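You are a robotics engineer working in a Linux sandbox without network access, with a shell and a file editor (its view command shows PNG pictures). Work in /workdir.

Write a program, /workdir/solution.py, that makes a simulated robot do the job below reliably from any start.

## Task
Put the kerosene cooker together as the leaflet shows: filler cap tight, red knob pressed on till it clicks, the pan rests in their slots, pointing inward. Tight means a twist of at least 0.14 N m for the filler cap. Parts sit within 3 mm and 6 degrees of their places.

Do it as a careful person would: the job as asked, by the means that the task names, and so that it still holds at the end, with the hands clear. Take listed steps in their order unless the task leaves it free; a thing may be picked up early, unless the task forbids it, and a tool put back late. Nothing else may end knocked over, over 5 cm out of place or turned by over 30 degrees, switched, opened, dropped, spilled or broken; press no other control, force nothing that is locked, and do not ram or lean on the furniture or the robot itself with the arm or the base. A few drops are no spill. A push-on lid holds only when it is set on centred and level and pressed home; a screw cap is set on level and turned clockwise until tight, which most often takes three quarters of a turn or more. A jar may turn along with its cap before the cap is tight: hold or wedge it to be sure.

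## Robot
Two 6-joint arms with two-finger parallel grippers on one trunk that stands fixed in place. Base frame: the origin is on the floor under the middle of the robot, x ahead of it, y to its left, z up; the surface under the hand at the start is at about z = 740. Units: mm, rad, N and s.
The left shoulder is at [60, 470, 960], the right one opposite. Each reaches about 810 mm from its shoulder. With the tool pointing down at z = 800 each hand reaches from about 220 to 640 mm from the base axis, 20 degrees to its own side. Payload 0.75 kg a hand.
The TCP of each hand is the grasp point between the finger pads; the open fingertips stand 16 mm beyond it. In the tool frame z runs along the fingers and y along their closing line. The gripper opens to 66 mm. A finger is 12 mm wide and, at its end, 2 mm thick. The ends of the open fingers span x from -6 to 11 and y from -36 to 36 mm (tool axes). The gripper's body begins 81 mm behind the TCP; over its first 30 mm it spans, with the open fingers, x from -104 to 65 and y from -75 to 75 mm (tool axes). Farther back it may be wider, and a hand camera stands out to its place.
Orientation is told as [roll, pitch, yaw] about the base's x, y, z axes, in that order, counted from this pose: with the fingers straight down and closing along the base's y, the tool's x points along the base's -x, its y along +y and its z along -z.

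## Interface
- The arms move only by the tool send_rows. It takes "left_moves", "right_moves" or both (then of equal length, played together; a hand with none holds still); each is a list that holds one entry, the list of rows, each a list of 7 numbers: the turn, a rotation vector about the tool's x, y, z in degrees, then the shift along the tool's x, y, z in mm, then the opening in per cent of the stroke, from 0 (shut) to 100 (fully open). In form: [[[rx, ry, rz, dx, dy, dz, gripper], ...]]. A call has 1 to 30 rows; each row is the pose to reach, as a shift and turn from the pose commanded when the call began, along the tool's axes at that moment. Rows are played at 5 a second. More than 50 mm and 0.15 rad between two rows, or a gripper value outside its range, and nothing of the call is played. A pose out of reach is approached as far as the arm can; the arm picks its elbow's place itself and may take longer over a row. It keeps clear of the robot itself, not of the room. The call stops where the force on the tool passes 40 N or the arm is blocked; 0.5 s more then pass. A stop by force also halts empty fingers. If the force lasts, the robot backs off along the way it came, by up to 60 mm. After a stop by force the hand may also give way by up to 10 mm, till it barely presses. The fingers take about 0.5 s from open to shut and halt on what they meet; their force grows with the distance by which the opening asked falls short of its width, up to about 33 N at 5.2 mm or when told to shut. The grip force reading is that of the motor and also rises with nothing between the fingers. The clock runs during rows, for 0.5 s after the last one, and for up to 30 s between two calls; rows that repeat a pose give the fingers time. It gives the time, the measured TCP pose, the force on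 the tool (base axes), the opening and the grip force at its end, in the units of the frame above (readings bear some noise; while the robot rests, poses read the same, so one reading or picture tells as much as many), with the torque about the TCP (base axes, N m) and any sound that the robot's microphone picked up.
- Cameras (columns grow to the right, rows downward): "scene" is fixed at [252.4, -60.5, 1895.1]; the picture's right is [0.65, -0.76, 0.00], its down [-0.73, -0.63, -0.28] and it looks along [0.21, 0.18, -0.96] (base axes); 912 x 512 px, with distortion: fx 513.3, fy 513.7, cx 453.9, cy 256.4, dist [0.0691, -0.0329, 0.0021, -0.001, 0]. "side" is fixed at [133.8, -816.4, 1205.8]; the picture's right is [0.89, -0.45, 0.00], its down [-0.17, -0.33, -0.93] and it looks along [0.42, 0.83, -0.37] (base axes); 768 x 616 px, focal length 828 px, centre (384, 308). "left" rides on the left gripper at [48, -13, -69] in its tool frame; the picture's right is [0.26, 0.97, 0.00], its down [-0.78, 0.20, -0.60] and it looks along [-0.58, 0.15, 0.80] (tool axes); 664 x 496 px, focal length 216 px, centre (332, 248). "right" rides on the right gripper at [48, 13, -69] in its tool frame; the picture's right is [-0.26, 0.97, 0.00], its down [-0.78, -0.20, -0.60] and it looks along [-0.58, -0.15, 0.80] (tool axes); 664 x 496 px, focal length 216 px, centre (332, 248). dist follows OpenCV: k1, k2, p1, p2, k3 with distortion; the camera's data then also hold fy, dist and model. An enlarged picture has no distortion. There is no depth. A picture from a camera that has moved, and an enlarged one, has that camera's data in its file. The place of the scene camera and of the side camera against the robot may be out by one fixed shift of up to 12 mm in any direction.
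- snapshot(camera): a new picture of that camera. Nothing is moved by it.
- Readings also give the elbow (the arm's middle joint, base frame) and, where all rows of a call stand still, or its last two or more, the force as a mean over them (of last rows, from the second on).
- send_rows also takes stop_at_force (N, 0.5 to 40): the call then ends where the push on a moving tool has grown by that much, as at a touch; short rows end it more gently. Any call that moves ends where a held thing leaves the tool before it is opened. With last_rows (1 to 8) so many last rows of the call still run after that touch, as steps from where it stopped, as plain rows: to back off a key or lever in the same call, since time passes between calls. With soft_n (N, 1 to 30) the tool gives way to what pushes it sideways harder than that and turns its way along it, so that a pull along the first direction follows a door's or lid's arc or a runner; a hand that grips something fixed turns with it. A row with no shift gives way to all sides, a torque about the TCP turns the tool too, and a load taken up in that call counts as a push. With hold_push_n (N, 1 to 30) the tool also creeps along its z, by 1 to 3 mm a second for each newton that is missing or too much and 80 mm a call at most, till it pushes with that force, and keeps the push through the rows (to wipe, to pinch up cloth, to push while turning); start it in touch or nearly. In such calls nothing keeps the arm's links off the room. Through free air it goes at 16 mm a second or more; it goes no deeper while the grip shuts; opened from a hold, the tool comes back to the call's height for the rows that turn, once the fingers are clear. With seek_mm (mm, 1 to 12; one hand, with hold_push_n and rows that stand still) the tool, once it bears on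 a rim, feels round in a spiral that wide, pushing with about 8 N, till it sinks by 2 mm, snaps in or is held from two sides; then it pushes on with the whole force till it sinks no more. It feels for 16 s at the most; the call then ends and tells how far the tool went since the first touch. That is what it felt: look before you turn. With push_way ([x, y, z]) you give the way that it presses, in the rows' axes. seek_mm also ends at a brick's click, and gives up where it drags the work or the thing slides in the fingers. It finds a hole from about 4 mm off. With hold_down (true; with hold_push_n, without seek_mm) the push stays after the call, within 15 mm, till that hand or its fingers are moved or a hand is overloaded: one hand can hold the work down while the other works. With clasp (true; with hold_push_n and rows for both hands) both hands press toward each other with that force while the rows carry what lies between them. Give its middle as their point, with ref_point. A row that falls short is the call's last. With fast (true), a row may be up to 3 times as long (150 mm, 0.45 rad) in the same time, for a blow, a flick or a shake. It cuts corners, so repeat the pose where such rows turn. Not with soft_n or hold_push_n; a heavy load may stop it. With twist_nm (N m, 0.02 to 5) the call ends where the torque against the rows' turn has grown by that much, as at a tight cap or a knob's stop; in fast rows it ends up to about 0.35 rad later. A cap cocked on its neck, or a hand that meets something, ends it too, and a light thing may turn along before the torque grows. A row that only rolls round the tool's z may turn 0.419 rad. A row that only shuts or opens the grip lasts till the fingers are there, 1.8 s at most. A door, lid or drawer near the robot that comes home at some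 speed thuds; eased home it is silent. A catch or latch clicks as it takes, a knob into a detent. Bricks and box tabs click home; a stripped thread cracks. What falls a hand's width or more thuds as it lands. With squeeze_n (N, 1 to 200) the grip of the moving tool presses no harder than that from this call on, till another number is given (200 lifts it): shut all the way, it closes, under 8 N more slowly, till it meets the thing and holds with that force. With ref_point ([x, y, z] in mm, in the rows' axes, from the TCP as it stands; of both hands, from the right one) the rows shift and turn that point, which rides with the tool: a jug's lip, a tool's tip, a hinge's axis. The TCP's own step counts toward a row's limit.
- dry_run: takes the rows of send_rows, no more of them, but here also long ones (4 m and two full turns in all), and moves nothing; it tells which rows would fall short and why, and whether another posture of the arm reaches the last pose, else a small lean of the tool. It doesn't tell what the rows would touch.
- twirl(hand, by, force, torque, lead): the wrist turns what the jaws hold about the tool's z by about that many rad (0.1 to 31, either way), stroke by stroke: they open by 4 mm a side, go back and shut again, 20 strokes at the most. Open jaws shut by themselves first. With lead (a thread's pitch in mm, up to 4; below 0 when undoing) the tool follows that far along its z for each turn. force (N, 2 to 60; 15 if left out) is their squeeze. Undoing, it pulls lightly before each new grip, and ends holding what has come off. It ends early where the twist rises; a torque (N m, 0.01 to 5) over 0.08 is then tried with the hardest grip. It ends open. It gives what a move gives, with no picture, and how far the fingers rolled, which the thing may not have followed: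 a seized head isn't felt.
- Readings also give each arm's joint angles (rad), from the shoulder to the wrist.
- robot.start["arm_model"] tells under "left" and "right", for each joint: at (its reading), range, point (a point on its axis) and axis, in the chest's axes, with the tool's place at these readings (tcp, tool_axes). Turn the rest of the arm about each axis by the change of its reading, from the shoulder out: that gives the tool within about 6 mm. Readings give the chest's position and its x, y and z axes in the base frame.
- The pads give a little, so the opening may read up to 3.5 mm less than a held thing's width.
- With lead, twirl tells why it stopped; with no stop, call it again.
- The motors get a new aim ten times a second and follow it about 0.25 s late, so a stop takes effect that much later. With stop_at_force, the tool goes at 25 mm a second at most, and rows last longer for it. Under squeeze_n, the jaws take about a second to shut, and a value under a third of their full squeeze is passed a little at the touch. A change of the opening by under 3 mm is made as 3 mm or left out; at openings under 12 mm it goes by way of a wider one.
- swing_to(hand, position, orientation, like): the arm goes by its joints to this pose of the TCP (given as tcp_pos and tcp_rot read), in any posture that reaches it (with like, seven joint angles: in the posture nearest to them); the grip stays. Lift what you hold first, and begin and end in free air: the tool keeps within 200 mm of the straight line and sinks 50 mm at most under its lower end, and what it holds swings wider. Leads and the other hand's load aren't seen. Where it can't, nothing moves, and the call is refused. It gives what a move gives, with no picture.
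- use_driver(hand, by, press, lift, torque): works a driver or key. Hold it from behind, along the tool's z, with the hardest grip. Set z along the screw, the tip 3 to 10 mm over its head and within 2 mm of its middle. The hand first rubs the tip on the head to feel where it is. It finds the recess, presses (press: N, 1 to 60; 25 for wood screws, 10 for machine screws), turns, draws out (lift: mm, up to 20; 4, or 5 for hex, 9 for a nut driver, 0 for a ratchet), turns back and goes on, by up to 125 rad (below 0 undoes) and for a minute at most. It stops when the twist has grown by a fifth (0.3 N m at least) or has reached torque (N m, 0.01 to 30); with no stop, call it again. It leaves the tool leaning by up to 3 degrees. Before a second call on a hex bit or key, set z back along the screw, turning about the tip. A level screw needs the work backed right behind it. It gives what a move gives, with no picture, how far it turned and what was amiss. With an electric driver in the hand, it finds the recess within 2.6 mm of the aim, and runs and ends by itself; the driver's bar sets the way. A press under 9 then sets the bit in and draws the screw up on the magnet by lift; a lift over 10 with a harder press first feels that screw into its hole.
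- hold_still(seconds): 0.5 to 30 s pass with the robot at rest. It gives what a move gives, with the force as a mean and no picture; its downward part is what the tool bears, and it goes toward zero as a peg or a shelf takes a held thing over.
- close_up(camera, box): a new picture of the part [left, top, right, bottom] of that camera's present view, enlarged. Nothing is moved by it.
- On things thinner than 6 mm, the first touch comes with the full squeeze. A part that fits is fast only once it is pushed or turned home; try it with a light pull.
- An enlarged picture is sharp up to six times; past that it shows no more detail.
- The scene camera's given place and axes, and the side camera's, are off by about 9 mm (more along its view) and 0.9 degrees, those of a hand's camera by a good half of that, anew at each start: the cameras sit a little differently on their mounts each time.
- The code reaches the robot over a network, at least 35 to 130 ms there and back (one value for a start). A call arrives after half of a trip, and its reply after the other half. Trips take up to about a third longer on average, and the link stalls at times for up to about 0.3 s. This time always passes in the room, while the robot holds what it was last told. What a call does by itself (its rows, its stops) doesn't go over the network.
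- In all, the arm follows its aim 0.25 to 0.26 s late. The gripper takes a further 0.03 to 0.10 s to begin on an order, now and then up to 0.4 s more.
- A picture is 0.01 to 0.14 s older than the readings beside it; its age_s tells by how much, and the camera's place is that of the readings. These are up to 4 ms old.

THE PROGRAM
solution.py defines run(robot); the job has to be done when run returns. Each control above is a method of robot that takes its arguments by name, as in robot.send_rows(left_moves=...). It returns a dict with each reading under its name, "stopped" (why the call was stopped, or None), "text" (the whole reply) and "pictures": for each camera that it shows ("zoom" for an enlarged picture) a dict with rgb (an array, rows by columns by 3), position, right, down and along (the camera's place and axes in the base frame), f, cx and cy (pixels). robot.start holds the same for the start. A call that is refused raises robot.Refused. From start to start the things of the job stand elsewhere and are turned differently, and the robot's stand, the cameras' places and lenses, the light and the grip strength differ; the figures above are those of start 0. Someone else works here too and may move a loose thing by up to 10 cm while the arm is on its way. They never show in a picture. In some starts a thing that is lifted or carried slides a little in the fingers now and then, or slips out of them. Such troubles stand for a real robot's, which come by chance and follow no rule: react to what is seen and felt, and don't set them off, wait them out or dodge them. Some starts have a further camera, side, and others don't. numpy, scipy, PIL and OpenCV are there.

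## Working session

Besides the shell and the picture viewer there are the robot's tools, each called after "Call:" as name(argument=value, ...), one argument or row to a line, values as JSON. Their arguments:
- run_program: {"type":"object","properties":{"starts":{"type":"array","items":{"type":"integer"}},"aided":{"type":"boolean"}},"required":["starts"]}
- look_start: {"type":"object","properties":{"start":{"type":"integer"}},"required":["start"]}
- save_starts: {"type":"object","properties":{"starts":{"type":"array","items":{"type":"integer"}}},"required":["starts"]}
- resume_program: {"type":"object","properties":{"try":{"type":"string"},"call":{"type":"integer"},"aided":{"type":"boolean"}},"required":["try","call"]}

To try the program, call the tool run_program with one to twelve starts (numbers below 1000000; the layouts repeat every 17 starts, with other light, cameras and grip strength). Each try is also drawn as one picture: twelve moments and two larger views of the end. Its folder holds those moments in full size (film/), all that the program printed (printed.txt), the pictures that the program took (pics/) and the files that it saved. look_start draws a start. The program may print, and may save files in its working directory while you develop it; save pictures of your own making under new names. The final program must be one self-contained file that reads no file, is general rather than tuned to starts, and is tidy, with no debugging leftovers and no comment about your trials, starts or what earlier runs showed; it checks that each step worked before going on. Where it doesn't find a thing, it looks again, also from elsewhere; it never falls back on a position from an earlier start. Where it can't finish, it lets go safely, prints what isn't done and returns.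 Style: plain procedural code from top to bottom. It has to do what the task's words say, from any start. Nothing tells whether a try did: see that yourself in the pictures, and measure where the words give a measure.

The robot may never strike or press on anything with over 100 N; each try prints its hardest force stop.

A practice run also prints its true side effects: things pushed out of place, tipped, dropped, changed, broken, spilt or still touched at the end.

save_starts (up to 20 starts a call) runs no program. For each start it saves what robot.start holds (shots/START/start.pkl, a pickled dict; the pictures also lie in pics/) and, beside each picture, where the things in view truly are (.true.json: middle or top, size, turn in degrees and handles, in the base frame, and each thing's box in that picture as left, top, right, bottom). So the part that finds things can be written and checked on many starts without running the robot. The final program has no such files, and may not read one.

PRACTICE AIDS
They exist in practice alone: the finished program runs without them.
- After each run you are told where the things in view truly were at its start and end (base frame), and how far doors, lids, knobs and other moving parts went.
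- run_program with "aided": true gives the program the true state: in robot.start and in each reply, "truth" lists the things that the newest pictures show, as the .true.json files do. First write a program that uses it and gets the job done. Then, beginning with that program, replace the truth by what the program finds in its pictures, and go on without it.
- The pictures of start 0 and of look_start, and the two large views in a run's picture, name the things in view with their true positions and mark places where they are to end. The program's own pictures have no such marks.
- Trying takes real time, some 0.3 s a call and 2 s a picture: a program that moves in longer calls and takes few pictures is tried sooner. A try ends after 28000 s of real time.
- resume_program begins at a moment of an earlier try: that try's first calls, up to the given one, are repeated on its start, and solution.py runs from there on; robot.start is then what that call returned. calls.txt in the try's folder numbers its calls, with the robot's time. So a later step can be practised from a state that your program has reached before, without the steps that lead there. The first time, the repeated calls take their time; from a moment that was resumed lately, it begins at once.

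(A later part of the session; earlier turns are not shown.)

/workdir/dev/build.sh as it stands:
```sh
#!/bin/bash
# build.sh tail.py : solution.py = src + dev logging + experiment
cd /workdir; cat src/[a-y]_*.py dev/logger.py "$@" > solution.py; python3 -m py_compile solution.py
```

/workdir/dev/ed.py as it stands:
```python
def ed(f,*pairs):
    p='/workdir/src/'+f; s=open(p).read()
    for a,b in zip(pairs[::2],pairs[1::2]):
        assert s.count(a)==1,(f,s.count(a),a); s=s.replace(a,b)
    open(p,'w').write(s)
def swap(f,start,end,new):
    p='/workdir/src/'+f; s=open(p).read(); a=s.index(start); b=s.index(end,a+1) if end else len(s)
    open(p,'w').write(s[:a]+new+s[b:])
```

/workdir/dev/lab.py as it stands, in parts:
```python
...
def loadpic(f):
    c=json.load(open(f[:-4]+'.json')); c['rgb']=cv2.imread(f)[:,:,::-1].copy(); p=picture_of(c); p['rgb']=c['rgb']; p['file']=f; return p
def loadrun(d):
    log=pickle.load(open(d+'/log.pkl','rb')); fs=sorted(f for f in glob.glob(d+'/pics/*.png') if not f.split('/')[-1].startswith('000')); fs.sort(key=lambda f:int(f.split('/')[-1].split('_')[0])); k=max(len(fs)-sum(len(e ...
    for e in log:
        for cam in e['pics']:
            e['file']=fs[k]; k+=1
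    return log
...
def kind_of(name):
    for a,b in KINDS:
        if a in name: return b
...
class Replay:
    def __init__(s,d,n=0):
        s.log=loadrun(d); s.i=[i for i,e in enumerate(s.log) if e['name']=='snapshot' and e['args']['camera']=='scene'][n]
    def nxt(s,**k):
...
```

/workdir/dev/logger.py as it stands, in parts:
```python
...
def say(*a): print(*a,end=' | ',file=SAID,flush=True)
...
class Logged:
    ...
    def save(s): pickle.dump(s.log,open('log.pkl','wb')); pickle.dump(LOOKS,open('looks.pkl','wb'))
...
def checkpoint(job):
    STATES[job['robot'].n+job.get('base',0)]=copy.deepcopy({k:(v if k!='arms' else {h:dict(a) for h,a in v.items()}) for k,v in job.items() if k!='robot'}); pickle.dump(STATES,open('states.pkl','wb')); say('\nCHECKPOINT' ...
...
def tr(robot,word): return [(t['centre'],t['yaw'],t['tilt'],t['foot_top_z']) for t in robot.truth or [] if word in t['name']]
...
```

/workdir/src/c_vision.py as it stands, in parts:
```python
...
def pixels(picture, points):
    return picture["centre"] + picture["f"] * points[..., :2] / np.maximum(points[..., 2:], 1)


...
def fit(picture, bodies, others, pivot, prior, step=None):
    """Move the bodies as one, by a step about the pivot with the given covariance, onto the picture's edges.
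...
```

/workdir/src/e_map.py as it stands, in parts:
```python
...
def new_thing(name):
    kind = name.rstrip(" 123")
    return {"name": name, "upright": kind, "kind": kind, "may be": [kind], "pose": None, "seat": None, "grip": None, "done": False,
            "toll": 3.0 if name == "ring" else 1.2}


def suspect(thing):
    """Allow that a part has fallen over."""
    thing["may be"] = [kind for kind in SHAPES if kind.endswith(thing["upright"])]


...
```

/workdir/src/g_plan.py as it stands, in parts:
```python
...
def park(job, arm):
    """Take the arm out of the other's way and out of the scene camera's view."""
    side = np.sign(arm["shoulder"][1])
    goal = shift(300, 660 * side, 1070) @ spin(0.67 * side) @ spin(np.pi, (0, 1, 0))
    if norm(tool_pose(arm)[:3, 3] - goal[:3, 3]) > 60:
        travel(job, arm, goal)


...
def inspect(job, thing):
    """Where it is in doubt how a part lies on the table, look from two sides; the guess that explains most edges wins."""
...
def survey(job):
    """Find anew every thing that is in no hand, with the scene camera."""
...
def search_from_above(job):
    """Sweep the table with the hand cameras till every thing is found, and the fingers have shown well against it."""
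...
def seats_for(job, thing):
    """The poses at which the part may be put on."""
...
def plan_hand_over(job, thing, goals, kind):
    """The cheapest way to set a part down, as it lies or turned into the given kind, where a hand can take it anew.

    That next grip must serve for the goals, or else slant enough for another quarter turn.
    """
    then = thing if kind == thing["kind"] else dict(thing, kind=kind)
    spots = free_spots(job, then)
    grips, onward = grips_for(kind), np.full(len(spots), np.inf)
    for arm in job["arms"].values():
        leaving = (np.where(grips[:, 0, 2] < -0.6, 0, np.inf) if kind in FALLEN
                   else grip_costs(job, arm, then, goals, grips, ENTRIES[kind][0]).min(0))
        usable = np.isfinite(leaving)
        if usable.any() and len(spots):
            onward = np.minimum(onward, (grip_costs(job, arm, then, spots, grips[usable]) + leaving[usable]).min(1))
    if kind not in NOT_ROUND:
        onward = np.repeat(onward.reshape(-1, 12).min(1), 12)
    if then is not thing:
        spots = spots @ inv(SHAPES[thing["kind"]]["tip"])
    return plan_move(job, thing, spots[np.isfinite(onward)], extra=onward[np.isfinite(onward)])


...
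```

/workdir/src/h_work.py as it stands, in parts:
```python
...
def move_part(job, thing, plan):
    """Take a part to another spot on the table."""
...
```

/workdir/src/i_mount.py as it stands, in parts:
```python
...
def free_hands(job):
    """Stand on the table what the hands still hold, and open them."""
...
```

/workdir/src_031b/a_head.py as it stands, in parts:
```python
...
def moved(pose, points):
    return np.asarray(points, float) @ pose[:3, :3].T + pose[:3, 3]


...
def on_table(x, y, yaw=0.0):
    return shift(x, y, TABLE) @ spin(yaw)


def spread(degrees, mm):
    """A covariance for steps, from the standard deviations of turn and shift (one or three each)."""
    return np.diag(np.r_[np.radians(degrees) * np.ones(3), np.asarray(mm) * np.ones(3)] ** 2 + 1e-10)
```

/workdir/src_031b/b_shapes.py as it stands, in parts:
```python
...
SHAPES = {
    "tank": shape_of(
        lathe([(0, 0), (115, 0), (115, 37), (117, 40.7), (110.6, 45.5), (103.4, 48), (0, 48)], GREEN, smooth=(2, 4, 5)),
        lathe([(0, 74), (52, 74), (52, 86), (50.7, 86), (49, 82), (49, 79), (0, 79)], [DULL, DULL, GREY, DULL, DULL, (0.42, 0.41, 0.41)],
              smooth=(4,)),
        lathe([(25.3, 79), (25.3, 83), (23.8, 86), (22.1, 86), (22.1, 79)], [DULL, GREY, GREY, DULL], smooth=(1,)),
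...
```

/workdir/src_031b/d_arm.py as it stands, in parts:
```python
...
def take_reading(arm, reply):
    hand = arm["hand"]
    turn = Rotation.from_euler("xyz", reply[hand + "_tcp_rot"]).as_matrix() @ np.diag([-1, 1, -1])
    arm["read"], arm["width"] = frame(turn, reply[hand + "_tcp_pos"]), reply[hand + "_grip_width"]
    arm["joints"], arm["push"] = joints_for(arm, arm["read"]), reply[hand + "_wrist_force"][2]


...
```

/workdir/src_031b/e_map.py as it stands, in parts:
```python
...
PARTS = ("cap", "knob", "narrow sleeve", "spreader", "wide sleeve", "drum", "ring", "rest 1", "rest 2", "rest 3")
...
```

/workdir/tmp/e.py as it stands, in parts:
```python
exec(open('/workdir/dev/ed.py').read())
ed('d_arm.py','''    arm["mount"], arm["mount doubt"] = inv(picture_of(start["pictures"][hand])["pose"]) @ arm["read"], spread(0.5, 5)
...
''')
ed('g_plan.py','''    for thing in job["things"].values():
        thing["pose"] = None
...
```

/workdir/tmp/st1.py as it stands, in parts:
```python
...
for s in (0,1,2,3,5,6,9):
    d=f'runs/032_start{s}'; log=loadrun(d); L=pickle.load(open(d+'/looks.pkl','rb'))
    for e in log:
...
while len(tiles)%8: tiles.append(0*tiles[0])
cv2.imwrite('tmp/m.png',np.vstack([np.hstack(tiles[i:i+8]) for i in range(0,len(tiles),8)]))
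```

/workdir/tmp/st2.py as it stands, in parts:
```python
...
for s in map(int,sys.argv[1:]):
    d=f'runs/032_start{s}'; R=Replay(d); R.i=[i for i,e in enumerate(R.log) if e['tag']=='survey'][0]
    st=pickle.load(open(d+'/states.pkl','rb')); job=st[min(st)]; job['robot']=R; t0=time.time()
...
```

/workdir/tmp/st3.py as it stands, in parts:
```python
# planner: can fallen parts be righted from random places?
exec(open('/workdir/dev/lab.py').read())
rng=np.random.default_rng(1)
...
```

```bash
cd /workdir; python3 - <<'E'
exec(open('/workdir/dev/ed.py').read())
ed('g_plan.py',
'''        usable = np.isfinite(leaving)
        if usable.any() and len(spots):''','''        if then is not thing and kind not in FALLEN:
            leaving = np.minimum(leaving, 6)
        usable = np.isfinite(leaving)
        if usable.any() and len(spots):''',
'''    That next grip must serve for the goals, or else slant enough for another quarter turn.
''','''    That next grip is to serve for the goals, or else to slant enough for another quarter turn.
''')
E
cat > dev/x33.py <<'E'
def run(robot):
    import glob
    robot=Logged(robot)
    tank=[t for t in robot.robot.start['truth'] if 'tank' in t['name']] if robot.robot.start.get('truth') else None
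    t_now=robot.robot.hold_still(seconds=0.5)['t']
    best=None
    for d in glob.glob('/workdir/runs/032_start*'):
        if not glob.glob(d+'/states.pkl'): continue
        log=pickle.load(open(d+'/log.pkl','rb')); e=abs([x['reply']['t'] for x in log if 't' in x['reply']][-1]-t_now)
        if best is None or e<best[0]: best=(e,d)
    st=pickle.load(open(best[1]+'/states.pkl','rb')); job=st[max(st)]; job['robot']=robot; say(best)
    r=robot.hold_still(seconds=0.5)
    for a in job['arms'].values(): take_reading(a,r); a['aim']=a['read']
    old=job['things']; job['things']={n:new_thing(n) for n in old}; job['things']['tank']['pose']=old['tank']['pose']
    survey(job); search_from_above(job)
    for name in PARTS:
        th=job['things'][name]; job['caution']=0
        for i in range(7):
            try:
                if th['pose'] is None: say('\nMISSING',name); break
                checkpoint(job); robot.save()
                inspect(job,th)
                if th['kind'] not in FALLEN: say('\nUPRIGHT',name,[x for x in tr(robot,name.split()[0])]); break
                goals=seats_for(job,th); plan=plan_hand_over(job,th,goals,FALLEN[th['kind']][0])
                if not np.isfinite(plan['cost']): plan=plan_hand_over(job,th,goals,th['kind'])
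                if not np.isfinite(plan['cost']):
                    job['caution']+=1
                    if job['caution']<3: continue
                    say('\nSTUCK',name,th['kind']); break
                move_part(job,th,plan)
            except Trouble as t:
                say('\nTROUBLE',robot.n,t); suspect(th)
                try: free_hands(job); survey(job)
                except Trouble as t: say('\nTROUBLE',robot.n,t)
    for arm in job['arms'].values(): park(job,arm)
    robot.save()
E
dev/build.sh dev/x33.py; for s in 0 1 2 3 5 6 9; do tail -n 1 runs/032_start$s/calls.txt | cut -c1-80; done
```

```text
245 398.9 s send_rows
227 347.5 s send_rows
241 363.5 s send_rows
246 395.4 s send_rows
260 447.0 s send_rows
250 396.9 s send_rows
262 442.9 s send_rows
```

Call:
resume_program(
  try="032_start1",
  call=227,
  aided=true,
)

```text
start 1: the program ran to its end; ended at 933 s after 384 calls; force stops 0; side effects: stove rest1 on the floor; stove knob on the floor; stove outer was dropped, not set down; stove rest1 was dropped, not set down; stove drum was dropped, not set down; stove rest3 was dropped, not set down; picture: runs/033_start1/film.png
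truly, at the start (base frame, mm): kerosene cooker tank middle [419.0, -10.0, 829.0], turned 180.0 degrees; narrow flame sleeve middle [428.0, -298.0, 777.0], turned 51.0 degrees; flame spreader middle [534.0, -333.0, 752.0], turned -63.0 degrees; wide flame sleeve middle [645.0, -157.0, 775.0], turned 174.0 degrees; heat drum middle [689.0, -344.0, 780.0], turned 98.0 degrees; cooker top ring middle [537.0, 225.0, 749.0], turned -89.0 degrees; pan rest middle [349.0, 207.0, 757.0], turned -50.0 degrees; pan rest middle [433.0, 407.0, 757.0], turned -140.0 degrees; pan rest middle [399.0, 295.0, 757.0], turned 121.0 degrees; filler cap middle [489.0, -214.0, 749.0], turned 28.0 degrees; wick lever knob middle [350.0, -221.0, 751.0], turned -79.0 degrees
truly, at the end (base frame, mm): kerosene cooker tank middle [419.0, -10.0, 829.0], turned 180.0 degrees; narrow flame sleeve middle [644.0, -519.0, 777.0], turned -48.0 degrees; flame spreader middle [519.0, -333.0, 752.0], turned -64.0 degrees; wide flame sleeve middle [705.0, -86.0, 769.0], turned 142.0 degrees; heat drum middle [566.0, -138.0, 780.0], turned -43.0 degrees; cooker top ring middle [537.0, 225.0, 749.0], turned -89.0 degrees; pan rest middle [-103.0, 509.0, 5.0], turned -23.0 degrees; pan rest middle [354.0, 479.0, 757.0], turned -149.0 degrees; pan rest middle [555.0, 482.0, 757.0], turned 89.0 degrees; filler cap middle [486.0, -177.0, 749.0], turned 29.0 degrees
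```

```bash
cd /workdir; grep -a -E "^(====|TROUBLE|INSPECT|UPRIGHT|STUCK|MISSING|tank)" runs/033_start1/said.txt | cut -c1-260
```

```text
tank 0.54 | ring 0.56 [543. 229.] | cap 0.64 [ 488. -174.] | spreader 0.57 [ 519. -330.] | drum 0.57 [ 568. -135.] | lying narrow sleeve 0.41 [ 477. -242.] | lying wide sleeve 0.35 [708. -84.] | left-side rest 0.45 [298. 267.] | upended rest 0.36 [375. 250.] |
INSPECT cap cap 0.75 [-0.  -0.   0.  -0.8  0.1 -0.3] [('cap', np.int64(0), 128), ('upturned cap', np.int64(13), 36), ('lying cap', np.int64(7), 10), ('lying cap', np.int64(3), 6)] | 
UPRIGHT cap [([486.0, -177.0, 749.0], 29.0, 0, [740.0, 758.0])] | 
MISSING knob | 
INSPECT narrow sleeve lying narrow sleeve 0.53 [-0.   0.  -0.1  2.3  0.2 -0. ] [('lying narrow sleeve', np.int64(7), 104), ('lying narrow sleeve', np.int64(8), 100), ('lying narrow sleeve', np.int64(2), 89), ('lying narrow sleeve', np.int64(1), 85)] | 
==== move narrow sleeve lying narrow sleeve right [ 360. -474.] 2.2 lean 0 tilt 0 | 
==== move narrow sleeve lying narrow sleeve right [ 650.  -539.3] 6.0 lean 90 tilt 40 | 
INSPECT narrow sleeve narrow sleeve 0.71 [-0.  -0.   0.  -2.   2.6 -0.3] [('narrow sleeve', np.int64(0), 252), ('lying narrow sleeve', np.int64(2), -98), ('lying narrow sleeve', np.int64(3), -107), ('lying narrow sleeve', np.int64(8), -111)] | 
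UPRIGHT narrow sleeve [([644.0, -519.0, 777.0], -48.0, 0, [740.0, 815.0])] | 
UPRIGHT spreader [([519.0, -333.0, 752.0], -64.0, 0, [740.0, 764.0])] | 
INSPECT wide sleeve lying wide sleeve 0.69 [-0.   0.   0.2  0.6  1.3 -1. ] [('lying wide sleeve', np.int64(7), 312), ('lying wide sleeve', np.int64(6), 175), ('lying wide sleeve', np.int64(1), 150), ('lying wide sleeve', np.int64(8), 146)] | 
STUCK wide sleeve lying wide sleeve | 
INSPECT drum drum 0.81 [-0.  -0.   0.   0.  -0.  -0.6] [('drum', np.int64(0), 506), ('lying drum', np.int64(5), 43), ('lying drum', np.int64(11), 35), ('lying drum', np.int64(12), 24)] | 
UPRIGHT drum [([566.0, -138.0, 780.0], -43.0, 180, [740.0, 820.0])] | 
UPRIGHT ring [([537.0, 225.0, 749.0], -89.0, 0, [740.0, 758.0])] | 
INSPECT rest 1 left-side rest 0.97 [ 0.   0.  29.1 -1.9 -0.3 -1.6] [('left-side rest', np.int64(35), 195), ('left-side rest', np.int64(25), 195), ('left-side rest', np.int64(24), 188), ('left-side rest', np.int64(34), 163)] | 
==== move rest 1 left-side rest left [440. 486.] 2.4 lean 0 tilt 0 | 
==== move rest 1 left-side rest left [440. 385.] 5.8 lean 90 tilt 40 | 
INSPECT rest 1 upended rest 0.92 [ 0.   0.  30.7 -0.3  1.3 -0.9] [('upended rest', np.int64(23), 222), ('upended rest', np.int64(12), 211), ('upended rest', np.int64(13), 209), ('upended rest', np.int64(22), 96)] | 
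==== move rest 1 upended rest left [560. 517.] 5.4 lean 90 tilt 40 | 
INSPECT rest 1 rest 0.86 [ 0.  -0.  -0.8  0.4 -2.2 -0.5] [('rest', np.int64(0), 227), ('rest', np.int64(1), 226), ('rest', np.int64(11), 219), ('rest', np.int64(10), 56)] | 
UPRIGHT rest 1 [([-103.0, 509.0, 5.0], -23.0, 90, [0.0, 10.0]), ([370.0, 244.0, 771.0], 42.0, 90, [740.0, 802.0]), ([555.0, 482.0, 757.0], 89.0, 0, [740.0, 775.0])] | 
INSPECT rest 2 upended rest 0.91 [  0.    0.  -33.1   0.   -0.7  -0.8] [('upended rest', np.int64(13), 165), ('upended rest', np.int64(12), 154), ('upended rest', np.int64(23), 120), ('upended rest', np.int64(22), 66)] | 
==== move rest 2 upended rest left [333.2 470.5] 5.2 lean 90 tilt 48 | 
INSPECT rest 2 rest 0.94 [ 0.   0.  58.6 -0.8 -0.5 -0.9] [('rest', np.int64(10), 255), ('rest', np.int64(11), 254), ('rest', np.int64(0), 250), ('rest', np.int64(1), 248)] | 
UPRIGHT rest 2 [([-103.0, 509.0, 5.0], -23.0, 90, [0.0, 10.0]), ([354.0, 479.0, 757.0], -149.0, 0, [740.0, 775.0]), ([555.0, 482.0, 757.0], 89.0, 0, [740.0, 775.0])] | 
INSPECT rest 3 upended rest 0.45 [-0.   0.  -6.3 -0.8 12.3  0.5] [('upended rest', np.int64(20), 18), ('upended rest', np.int64(19), -16), ('upended rest', np.int64(21), -18), ('rest', np.int64(10), -20)] | 
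STUCK rest 3 upended rest | 
```

View /workdir/runs/033_start1/film.png

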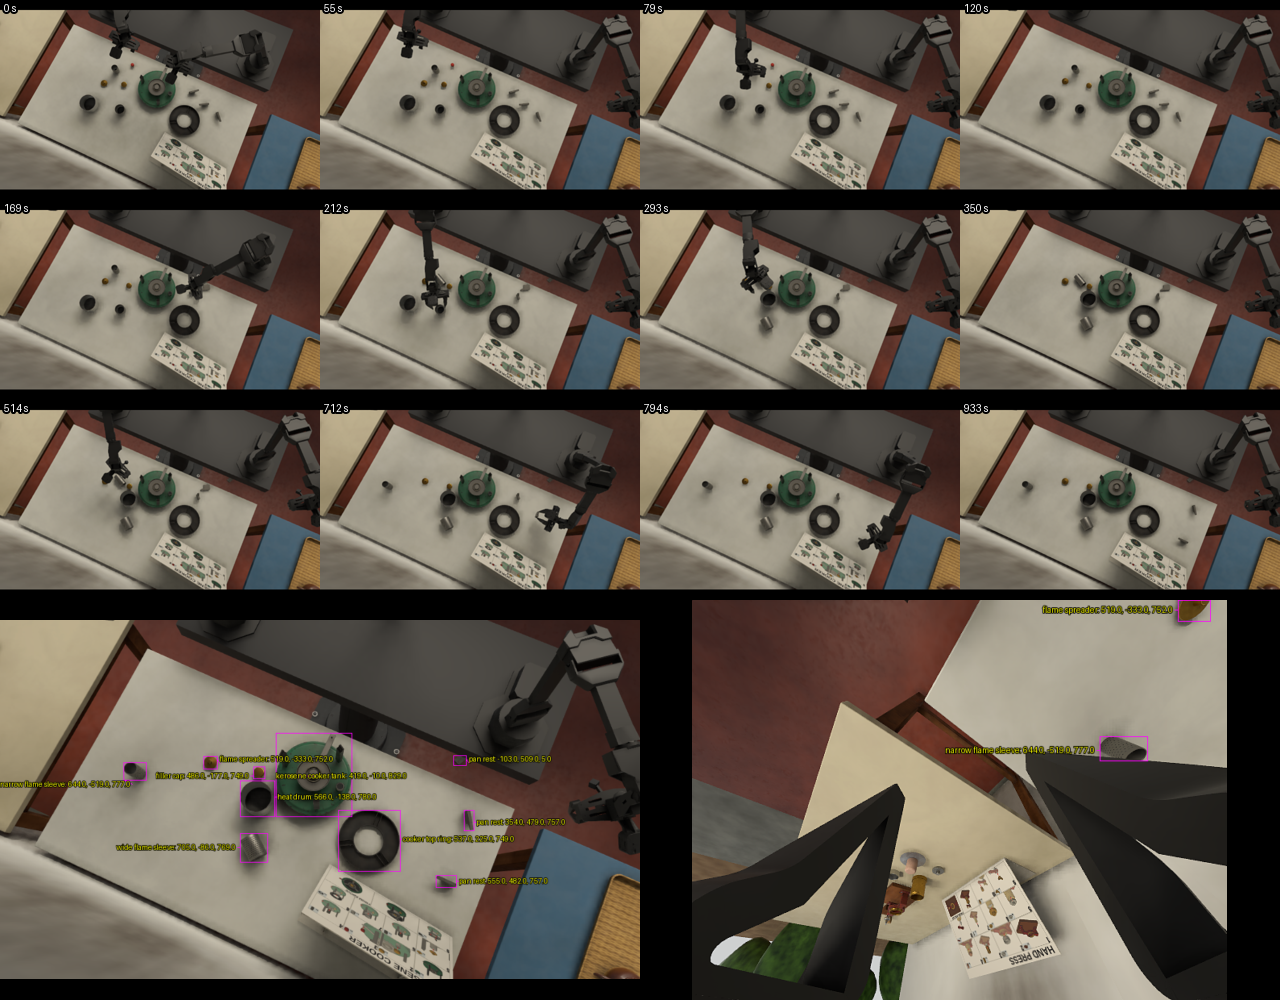

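Call:
resume_program(
  try="032_start5",
  call=260,
  aided=true,
)

```text
start 5: the program ran to its end; ended at 1093 s after 441 calls; force stops 0; side effects: stove outer was dropped, not set down; stove rest3 was dropped, not set down; stove drum was dropped, not set down; stove rest2 was dropped, not set down; picture: runs/034_start5/film.png
truly, at the start (base frame, mm): kerosene cooker tank middle [546.0, 23.0, 829.0], turned -85.0 degrees; narrow flame sleeve middle [389.0, -278.0, 777.0], turned -77.0 degrees; flame spreader middle [581.0, -359.0, 752.0], turned -12.0 degrees; wide flame sleeve middle [326.0, 4.0, 775.0], turned 166.0 degrees; heat drum middle [628.0, -191.0, 780.0], turned 3.0 degrees; cooker top ring middle [508.0, 410.0, 749.0], turned -113.0 degrees; pan rest middle [588.0, 229.0, 757.0], turned 153.0 degrees; pan rest middle [318.0, 175.0, 757.0], turned 118.0 degrees; pan rest middle [344.0, 380.0, 757.0], turned -52.0 degrees; filler cap middle [370.0, -195.0, 749.0], turned -148.0 degrees; wick lever knob middle [564.0, -298.0, 751.0], turned 23.0 degrees
truly, at the end (base frame, mm): kerosene cooker tank middle [546.0, 23.0, 829.0], turned -85.0 degrees; narrow flame sleeve middle [381.0, -75.0, 777.0], turned -110.0 degrees; flame spreader middle [601.0, -343.0, 752.0], turned -2.0 degrees; wide flame sleeve middle [295.0, -5.0, 775.0], turned 167.0 degrees; heat drum middle [690.0, -247.0, 780.0], turned 1.0 degrees; cooker top ring middle [508.0, 410.0, 749.0], turned -113.0 degrees; pan rest middle [588.0, 229.0, 757.0], turned 153.0 degrees; pan rest middle [302.0, 164.0, 757.0], turned 89.0 degrees; pan rest middle [569.0, 306.0, 745.0], turned -146.0 degrees; filler cap middle [496.0, -508.0, 749.0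], turned -8.0 degrees; wick lever knob middle [659.0, -462.0, 751.0], turned 175.0 degrees
```

Call:
resume_program(
  try="032_start0",
  call=245,
  aided=true,
)

```text
start 0: the program ran to its end; ended at 1040 s after 455 calls; force stops 0; side effects: stove rest3 on the floor; stove rest3 was dropped, not set down; stove rest2 was dropped, not set down; stove rest1 was dropped, not set down; stove drum was dropped, not set down; picture: runs/035_start0/film.png
truly, at the start (base frame, mm): kerosene cooker tank middle [543.0, 134.0, 829.0], turned -13.0 degrees; narrow flame sleeve middle [411.0, -340.0, 777.0], turned -26.0 degrees; flame spreader middle [727.0, -225.0, 752.0], turned -47.0 degrees; wide flame sleeve middle [490.0, -57.0, 775.0], turned -86.0 degrees; heat drum middle [643.0, -96.0, 780.0], turned -105.0 degrees; cooker top ring middle [567.0, 431.0, 749.0], turned 104.0 degrees; pan rest middle [377.0, 454.0, 757.0], turned 131.0 degrees; pan rest middle [330.0, 83.0, 757.0], turned -164.0 degrees; pan rest middle [308.0, 182.0, 757.0], turned -25.0 degrees; filler cap middle [596.0, -240.0, 749.0], turned -21.0 degrees; wick lever knob middle [386.0, -156.0, 751.0], turned -19.0 degrees
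truly, at the end (base frame, mm): kerosene cooker tank middle [543.0, 134.0, 829.0], turned -13.0 degrees; narrow flame sleeve middle [359.0, -38.0, 777.0], turned 47.0 degrees; flame spreader middle [748.0, -214.0, 752.0], turned -46.0 degrees; wide flame sleeve middle [561.0, -8.0, 769.0], turned -92.0 degrees; heat drum middle [677.0, -112.0, 780.0], turned -108.0 degrees; cooker top ring middle [567.0, 431.0, 749.0], turned 104.0 degrees; pan rest middle [510.0, 229.0, 794.0], turned 96.0 degrees; pan rest middle [362.0, 346.0, 757.0], turned -121.0 degrees; pan rest middle [82.0, 287.0, 17.0], turned -141.0 degrees; filler cap middle [555.0, -472.0, 749.0], turned 70.0 degrees; wick lever knob middle [441.0, -86.0, 751.0], turned 95.0 degrees
```

```bash
cd /workdir; for d in runs/034* runs/035*; do echo $d; grep -a -E "^(====|TROUBLE|INSPECT|UPRIGHT|STUCK|MISSING|tank)" $d/said.txt | sed 's/np.int64//g' | cut -c1-200; done
```

```text
runs/034_start5
tank 0.71 | ring 0.58 [487. 398.] | upturned cap 0.71 [ 333. -174.] | spreader 0.68 [ 584. -354.] | drum 0.42 [ 672. -258.] | knob 0.36 [ 535. -133.] | wide sleeve 0.35 [276. -18.] | spare lying cap 0
INSPECT cap upturned cap 0.84 [-0.   0.  -0.   0.2 -1.  -1. ] [('upturned cap', (13), 228), ('cap', (0), 163), ('lying cap', (8), 32), ('lying cap', (11), 16)] | 
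==== move cap upturned cap right [ 320. -417.] 6.1 lean 90 tilt 48 | 
INSPECT cap lying cap 0.85 [-0.   0.   0.1  1.8  1.6 -0.2] [('lying cap', (1), 164), ('lying cap', (12), 159), ('lying cap', (2), 154), ('lying cap', (7), 101)] | 
==== move cap lying cap right [ 480. -539.] 10.5 lean 90 tilt 40 | 
INSPECT cap cap 0.84 [-0.  -0.  -0.  -2.  -0.7 -0.2] [('cap', (0), 179), ('upturned cap', (13), 31), ('lying cap', (9), -12), ('lying cap', (10), -15)] | 
UPRIGHT cap [([496.0, -508.0, 749.0], -8.0, 0, [740.0, 758.0])] | 
INSPECT knob upturned knob 0.90 [ 0.  -0.   0.   0.4 -0.3 -0.2] [('upturned knob', (13), 142), ('knob', (0), 85), ('lying knob', (10), 33), ('lying knob', (3), 17)] | 
==== move knob upturned knob right [ 320. -415.] 6.4 lean 90 tilt 48 | 
INSPECT knob lying knob 0.79 [-0.  -0.  -0.9 -1.5  1.3 -0.5] [('lying knob', (1), 115), ('lying knob', (12), 73), ('lying knob', (2), 56), ('lying knob', (7), 56)] | 
==== move knob lying knob right [ 645.3 -464.9] 7.5 lean 90 tilt 40 | 
INSPECT knob knob 0.74 [-0.  -0.   0.  -0.9 -0.4 -0.4] [('knob', (0), 68), ('upturned knob', (13), 33), ('lying knob', (12), 24), ('lying knob', (5), 8)] | 
UPRIGHT knob [([659.0, -462.0, 751.0], 175.0, 0, [740.0, 762.0])] | 
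INSPECT narrow sleeve lying narrow sleeve 0.48 [ 0.   0.  30.   0.9  2.7  0.3] [('lying narrow sleeve', (6), 89), ('lying narrow sleeve', (1), 87), ('lying narrow sleeve', (12), 86), ('lying narrow sl
==== move narrow sleeve lying narrow sleeve right [ 360. -330.] 2.3 lean 0 tilt 0 | 
==== move narrow sleeve lying narrow sleeve right [350.  -72.7] 7.9 lean 90 tilt 40 | 
INSPECT narrow sleeve narrow sleeve 0.66 [ 0.   0.   0.  -0.3 -0.8 -0.4] [('narrow sleeve', (0), 198), ('lying narrow sleeve', (8), -84), ('lying narrow sleeve', (7), -86), ('lying narrow sleeve', (2)
UPRIGHT narrow sleeve [([381.0, -75.0, 777.0], -110.0, 180, [740.0, 815.0])] | 
UPRIGHT spreader [([601.0, -343.0, 752.0], -2.0, 0, [740.0, 764.0])] | 
INSPECT wide sleeve wide sleeve 0.55 [-0.   0.   0.   0.8  0.7 -2.3] [('wide sleeve', (0), 188), ('lying wide sleeve', (9), -156), ('lying wide sleeve', (4), -164), ('lying wide sleeve', (12), -171)] 
UPRIGHT wide sleeve [([295.0, -5.0, 775.0], 167.0, 0, [740.0, 810.0])] | 
INSPECT drum drum 0.75 [ 0.   0.   0.   2.  -0.4 -0.5] [('drum', (0), 378), ('lying drum', (10), -7), ('lying drum', (4), -19), ('lying drum', (2), -45)] | 
UPRIGHT drum [([690.0, -247.0, 780.0], 1.0, 0, [740.0, 820.0])] | 
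UPRIGHT ring [([508.0, 410.0, 749.0], -113.0, 0, [740.0, 758.0])] | 
INSPECT rest 1 left-side rest 0.89 [ -0.   -0.  -28.8  -0.3  -0.8  -1. ] [('left-side rest', (25), 196), ('left-side rest', (24), 192), ('left-side rest', (35), 187), ('left-side rest', (34), 137)] | 
==== move rest 1 left-side rest right [ 360. -330.] 3.2 lean 0 tilt 0 | 
==== move rest 1 left-side rest right [ 360. -431.] 5.9 lean 90 tilt 40 | 
INSPECT rest 1 upended rest 0.85 [ 0.  -0.   1.2  0.6  1.4 -0.8] [('upended rest', (12), 168), ('upended rest', (13), 159), ('upended rest', (23), 140), ('upended rest', (17), 62)] | 
==== move rest 1 upended rest right [280. 181.] 5.6 lean 90 tilt 40 | 
INSPECT rest 1 rest 0.78 [ 0.  -0.  60.2  2.3 -0.2 -0.5] [('rest', (10), 154), ('rest', (11), 143), ('rest', (0), 136), ('rest', (2), 133)] | 
UPRIGHT rest 1 [([588.0, 229.0, 757.0], 153.0, 0, [740.0, 775.0]), ([302.0, 164.0, 757.0], 89.0, 0, [740.0, 775.0]), ([569.0, 306.0, 745.0], -146.0, 90, [740.0, 750.0])] | 
INSPECT rest 2 rest 0.82 [-0.  -0.   0.8  0.2 -0.8 -1.1] [('rest', (0), 193), ('rest', (11), 191), ('rest', (1), 183), ('rest', (10), 92)] | 
UPRIGHT rest 2 [([588.0, 229.0, 757.0], 153.0, 0, [740.0, 775.0]), ([302.0, 164.0, 757.0], 89.0, 0, [740.0, 775.0]), ([569.0, 306.0, 745.0], -146.0, 90, [740.0, 750.0])] | 
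INSPECT rest 3 left-side rest 0.72 [-0.   0.  29.7  0.9 -0.2 -1.6] [('left-side rest', (35), 129), ('left-side rest', (24), 127), ('left-side rest', (25), 123), ('left-side rest', (26), 68)] | 
STUCK rest 3 left-side rest | 
runs/035_start0
tank 0.61 | ring 0.57 [567. 429.] | spreader 0.75 [ 753. -215.] | upturned cap 0.75 [ 585. -283.] | lying knob 0.50 [451. -52.] | drum 0.42 [ 680. -113.] | left-side rest 0.48 [378. 131.] | lying narr
INSPECT cap upturned cap 0.92 [ 0.   0.   0.  -0.2  0.3 -0.7] [('upturned cap', (13), 290), ('cap', (0), 204), ('lying cap', (8), 50), ('lying cap', (5), 44)] | 
==== move cap upturned cap right [ 360. -369.] 6.0 lean 90 tilt 48 | 
INSPECT cap lying cap 0.88 [ 0.   0.  -0.5  0.4 -2.3 -0.4] [('lying cap', (1), 171), ('lying cap', (12), 157), ('lying cap', (2), 151), ('lying cap', (7), 121)] | 
==== move cap lying cap right [ 560. -457.] 10.5 lean 90 tilt 40 | 
INSPECT cap cap 0.91 [ 0.   0.  -0.  -0.4 -1.1 -0. ] [('cap', (0), 213), ('upturned cap', (13), 108), ('lying cap', (3), 16), ('lying cap', (11), 15)] | 
UPRIGHT cap [([555.0, -472.0, 749.0], 70.0, 0, [740.0, 758.0])] | 
INSPECT knob lying knob 0.86 [ 0.  -0.  -0.3 -0.9 -0.1 -0.3] [('lying knob', (7), 119), ('lying knob', (6), 111), ('lying knob', (1), 73), ('lying knob', (8), 63)] | 
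==== move knob lying knob right [ 400. -282.] 2.7 lean 0 tilt 8 | 
==== move knob lying knob right [449.1 -95.3] 10.4 lean 90 tilt 40 | 
INSPECT knob knob 0.89 [-0.   0.  -0.   0.5 -0.3  0.2] [('knob', (0), 102), ('upturned knob', (13), 31), ('lying knob', (7), 27), ('lying knob', (2), 23)] | 
UPRIGHT knob [([441.0, -86.0, 751.0], 95.0, 0, [740.0, 762.0])] | 
INSPECT narrow sleeve lying narrow sleeve 0.68 [ -0.    0.  -29.6   1.2   0.    0.1] [('lying narrow sleeve', (8), 200), ('lying narrow sleeve', (6), 192), ('lying narrow sleeve', (9), 188), ('lying n
==== move narrow sleeve lying narrow sleeve right [ 600. -234.] 4.4 lean 0 tilt 24 | 
==== move narrow sleeve lying narrow sleeve right [ 360. -282.] 2.8 lean 0 tilt 8 | 
==== move narrow sleeve lying narrow sleeve right [377.3 -52. ] 5.8 lean 90 tilt 40 | 
INSPECT narrow sleeve narrow sleeve 0.82 [-0.   0.  -0.   0.6  0.  -0.3] [('narrow sleeve', (0), 327), ('lying narrow sleeve', (12), -21), ('lying narrow sleeve', (6), -26), ('lying narrow sleeve', (5
UPRIGHT narrow sleeve [([359.0, -38.0, 777.0], 47.0, 180, [740.0, 815.0])] | 
UPRIGHT spreader [([748.0, -214.0, 752.0], -46.0, 0, [740.0, 764.0])] | 
INSPECT wide sleeve lying wide sleeve 0.65 [-0.   0.  29.7  1.4 -0.7  0.1] [('lying wide sleeve', (12), 161), ('lying wide sleeve', (2), 157), ('lying wide sleeve', (1), 150), ('lying wide sleeve', (6
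STUCK wide sleeve lying wide sleeve | 
INSPECT drum drum 0.79 [ 0.   0.   0.   1.3 -1.  -1.1] [('drum', (0), 438), ('lying drum', (5), 8), ('lying drum', (11), 0), ('lying drum', (3), 0)] | 
UPRIGHT drum [([677.0, -112.0, 780.0], -108.0, 0, [740.0, 820.0])] | 
UPRIGHT ring [([567.0, 431.0, 749.0], 104.0, 0, [740.0, 758.0])] | 
INSPECT rest 1 left-side rest 0.76 [ 0.  -0.   0.6 -1.1 -0.3 -0.2] [('left-side rest', (24), 158), ('left-side rest', (35), 150), ('left-side rest', (34), 144), ('left-side rest', (25), 137)] | 
==== move rest 1 left-side rest left [400. 481.] 6.1 lean 90 tilt 40 | 
INSPECT rest 1 upended rest 0.86 [-0.  -0.  -2.4  0.6  1.7 -0.6] [('upended rest', (12), 162), ('upended rest', (13), 146), ('upended rest', (23), 141), ('upended rest', (17), 41)] | 
==== move rest 1 upended rest left [344.5 315.2] 5.5 lean 90 tilt 40 | 
INSPECT rest 1 rest 0.79 [ 0.  -0.  -1.6  0.5  0.1 -0.9] [('rest', (0), 185), ('rest', (1), 178), ('rest', (11), 147), ('rest', (3), 61)] | 
UPRIGHT rest 1 [([510.0, 229.0, 794.0], 96.0, 90, [788.0, 801.0]), ([362.0, 346.0, 757.0], -121.0, 0, [740.0, 775.0]), ([82.0, 287.0, 17.0], -141.0, 180, [0.0, 35.0])] | 
INSPECT rest 2 rest 0.25 [  0.   -0.    0.8  -6.1 -23.    0.2] [('rest', (0), -16), ('upended rest', (12), -39), ('left-side rest', (27), -73), ('upended rest', (18), -77)] | 
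TROUBLE 444 the rest 2 is not where it seemed to be | 
tank 0.63 | 
MISSING rest 2 | 
MISSING rest 3 | 
```

```bash
cd /workdir
cat > tmp/unwrap.py <<'E'
exec(open('/workdir/dev/lab.py').read())
rows=[]
for s in (0,1,2,5,9):
    d=f'runs/032_start{s}'; log=loadrun(d); L=pickle.load(open(d+'/looks.pkl','rb'))
    for e in log:
        if isinstance(e['tag'],tuple) and e['name']=='snapshot':
            _,t,c=e['tag']; base=kind_of(t['name'])
            if 'sleeve' not in base or t['tilt']!=90: continue
            p=loadpic(e['file']); v=L[e['n']]['view']; k='lying '+base; best=None
            for a in np.radians(range(0,180,30)):
                body=v@on_table(*c[:2],a); r=fit(p,[(SHAPES[k],body)],[],body,spread((0,0,12),(6,6,1.5))); r['body']=r['change']@body
                if best is None or r['score']>best['score']: best=r
            T=best['body']@SHAPES[k]['frame']; R,H=(20,73.5) if 'narrow' in base else (29,68.7)
            eye=inv(T)[:3,3]; a0=np.arctan2(eye[1],eye[0]); A,Z=np.meshgrid(a0+np.linspace(-.7,.7,110),np.arange(-3,77,.2),indexing='ij')
            u=pixels(p,moved(T,np.stack([R*np.cos(A),R*np.sin(A),Z],-1)))-.5
            im=cv2.remap(p['rgb'][:,:,::-1].copy(),u.astype(np.float32),None,cv2.INTER_CUBIC); im=((im/255.)**.7*255).astype(np.uint8)
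            for z in (0,H): cv2.line(im,(int((z+3)*5),0),(int((z+3)*5),20),(0,0,255))
            cv2.putText(im,f"{s} {e['n']} {base[:4]}",(40,105),0,.45,(0,0,255)); rows.append(im)
while len(rows)%3: rows.append(0*rows[0])
cv2.imwrite('tmp/m.png',np.vstack([np.hstack(rows[i:i+3]) for i in range(0,len(rows),3)]))
E
python3 tmp/unwrap.py
```

```text
(no output)
```

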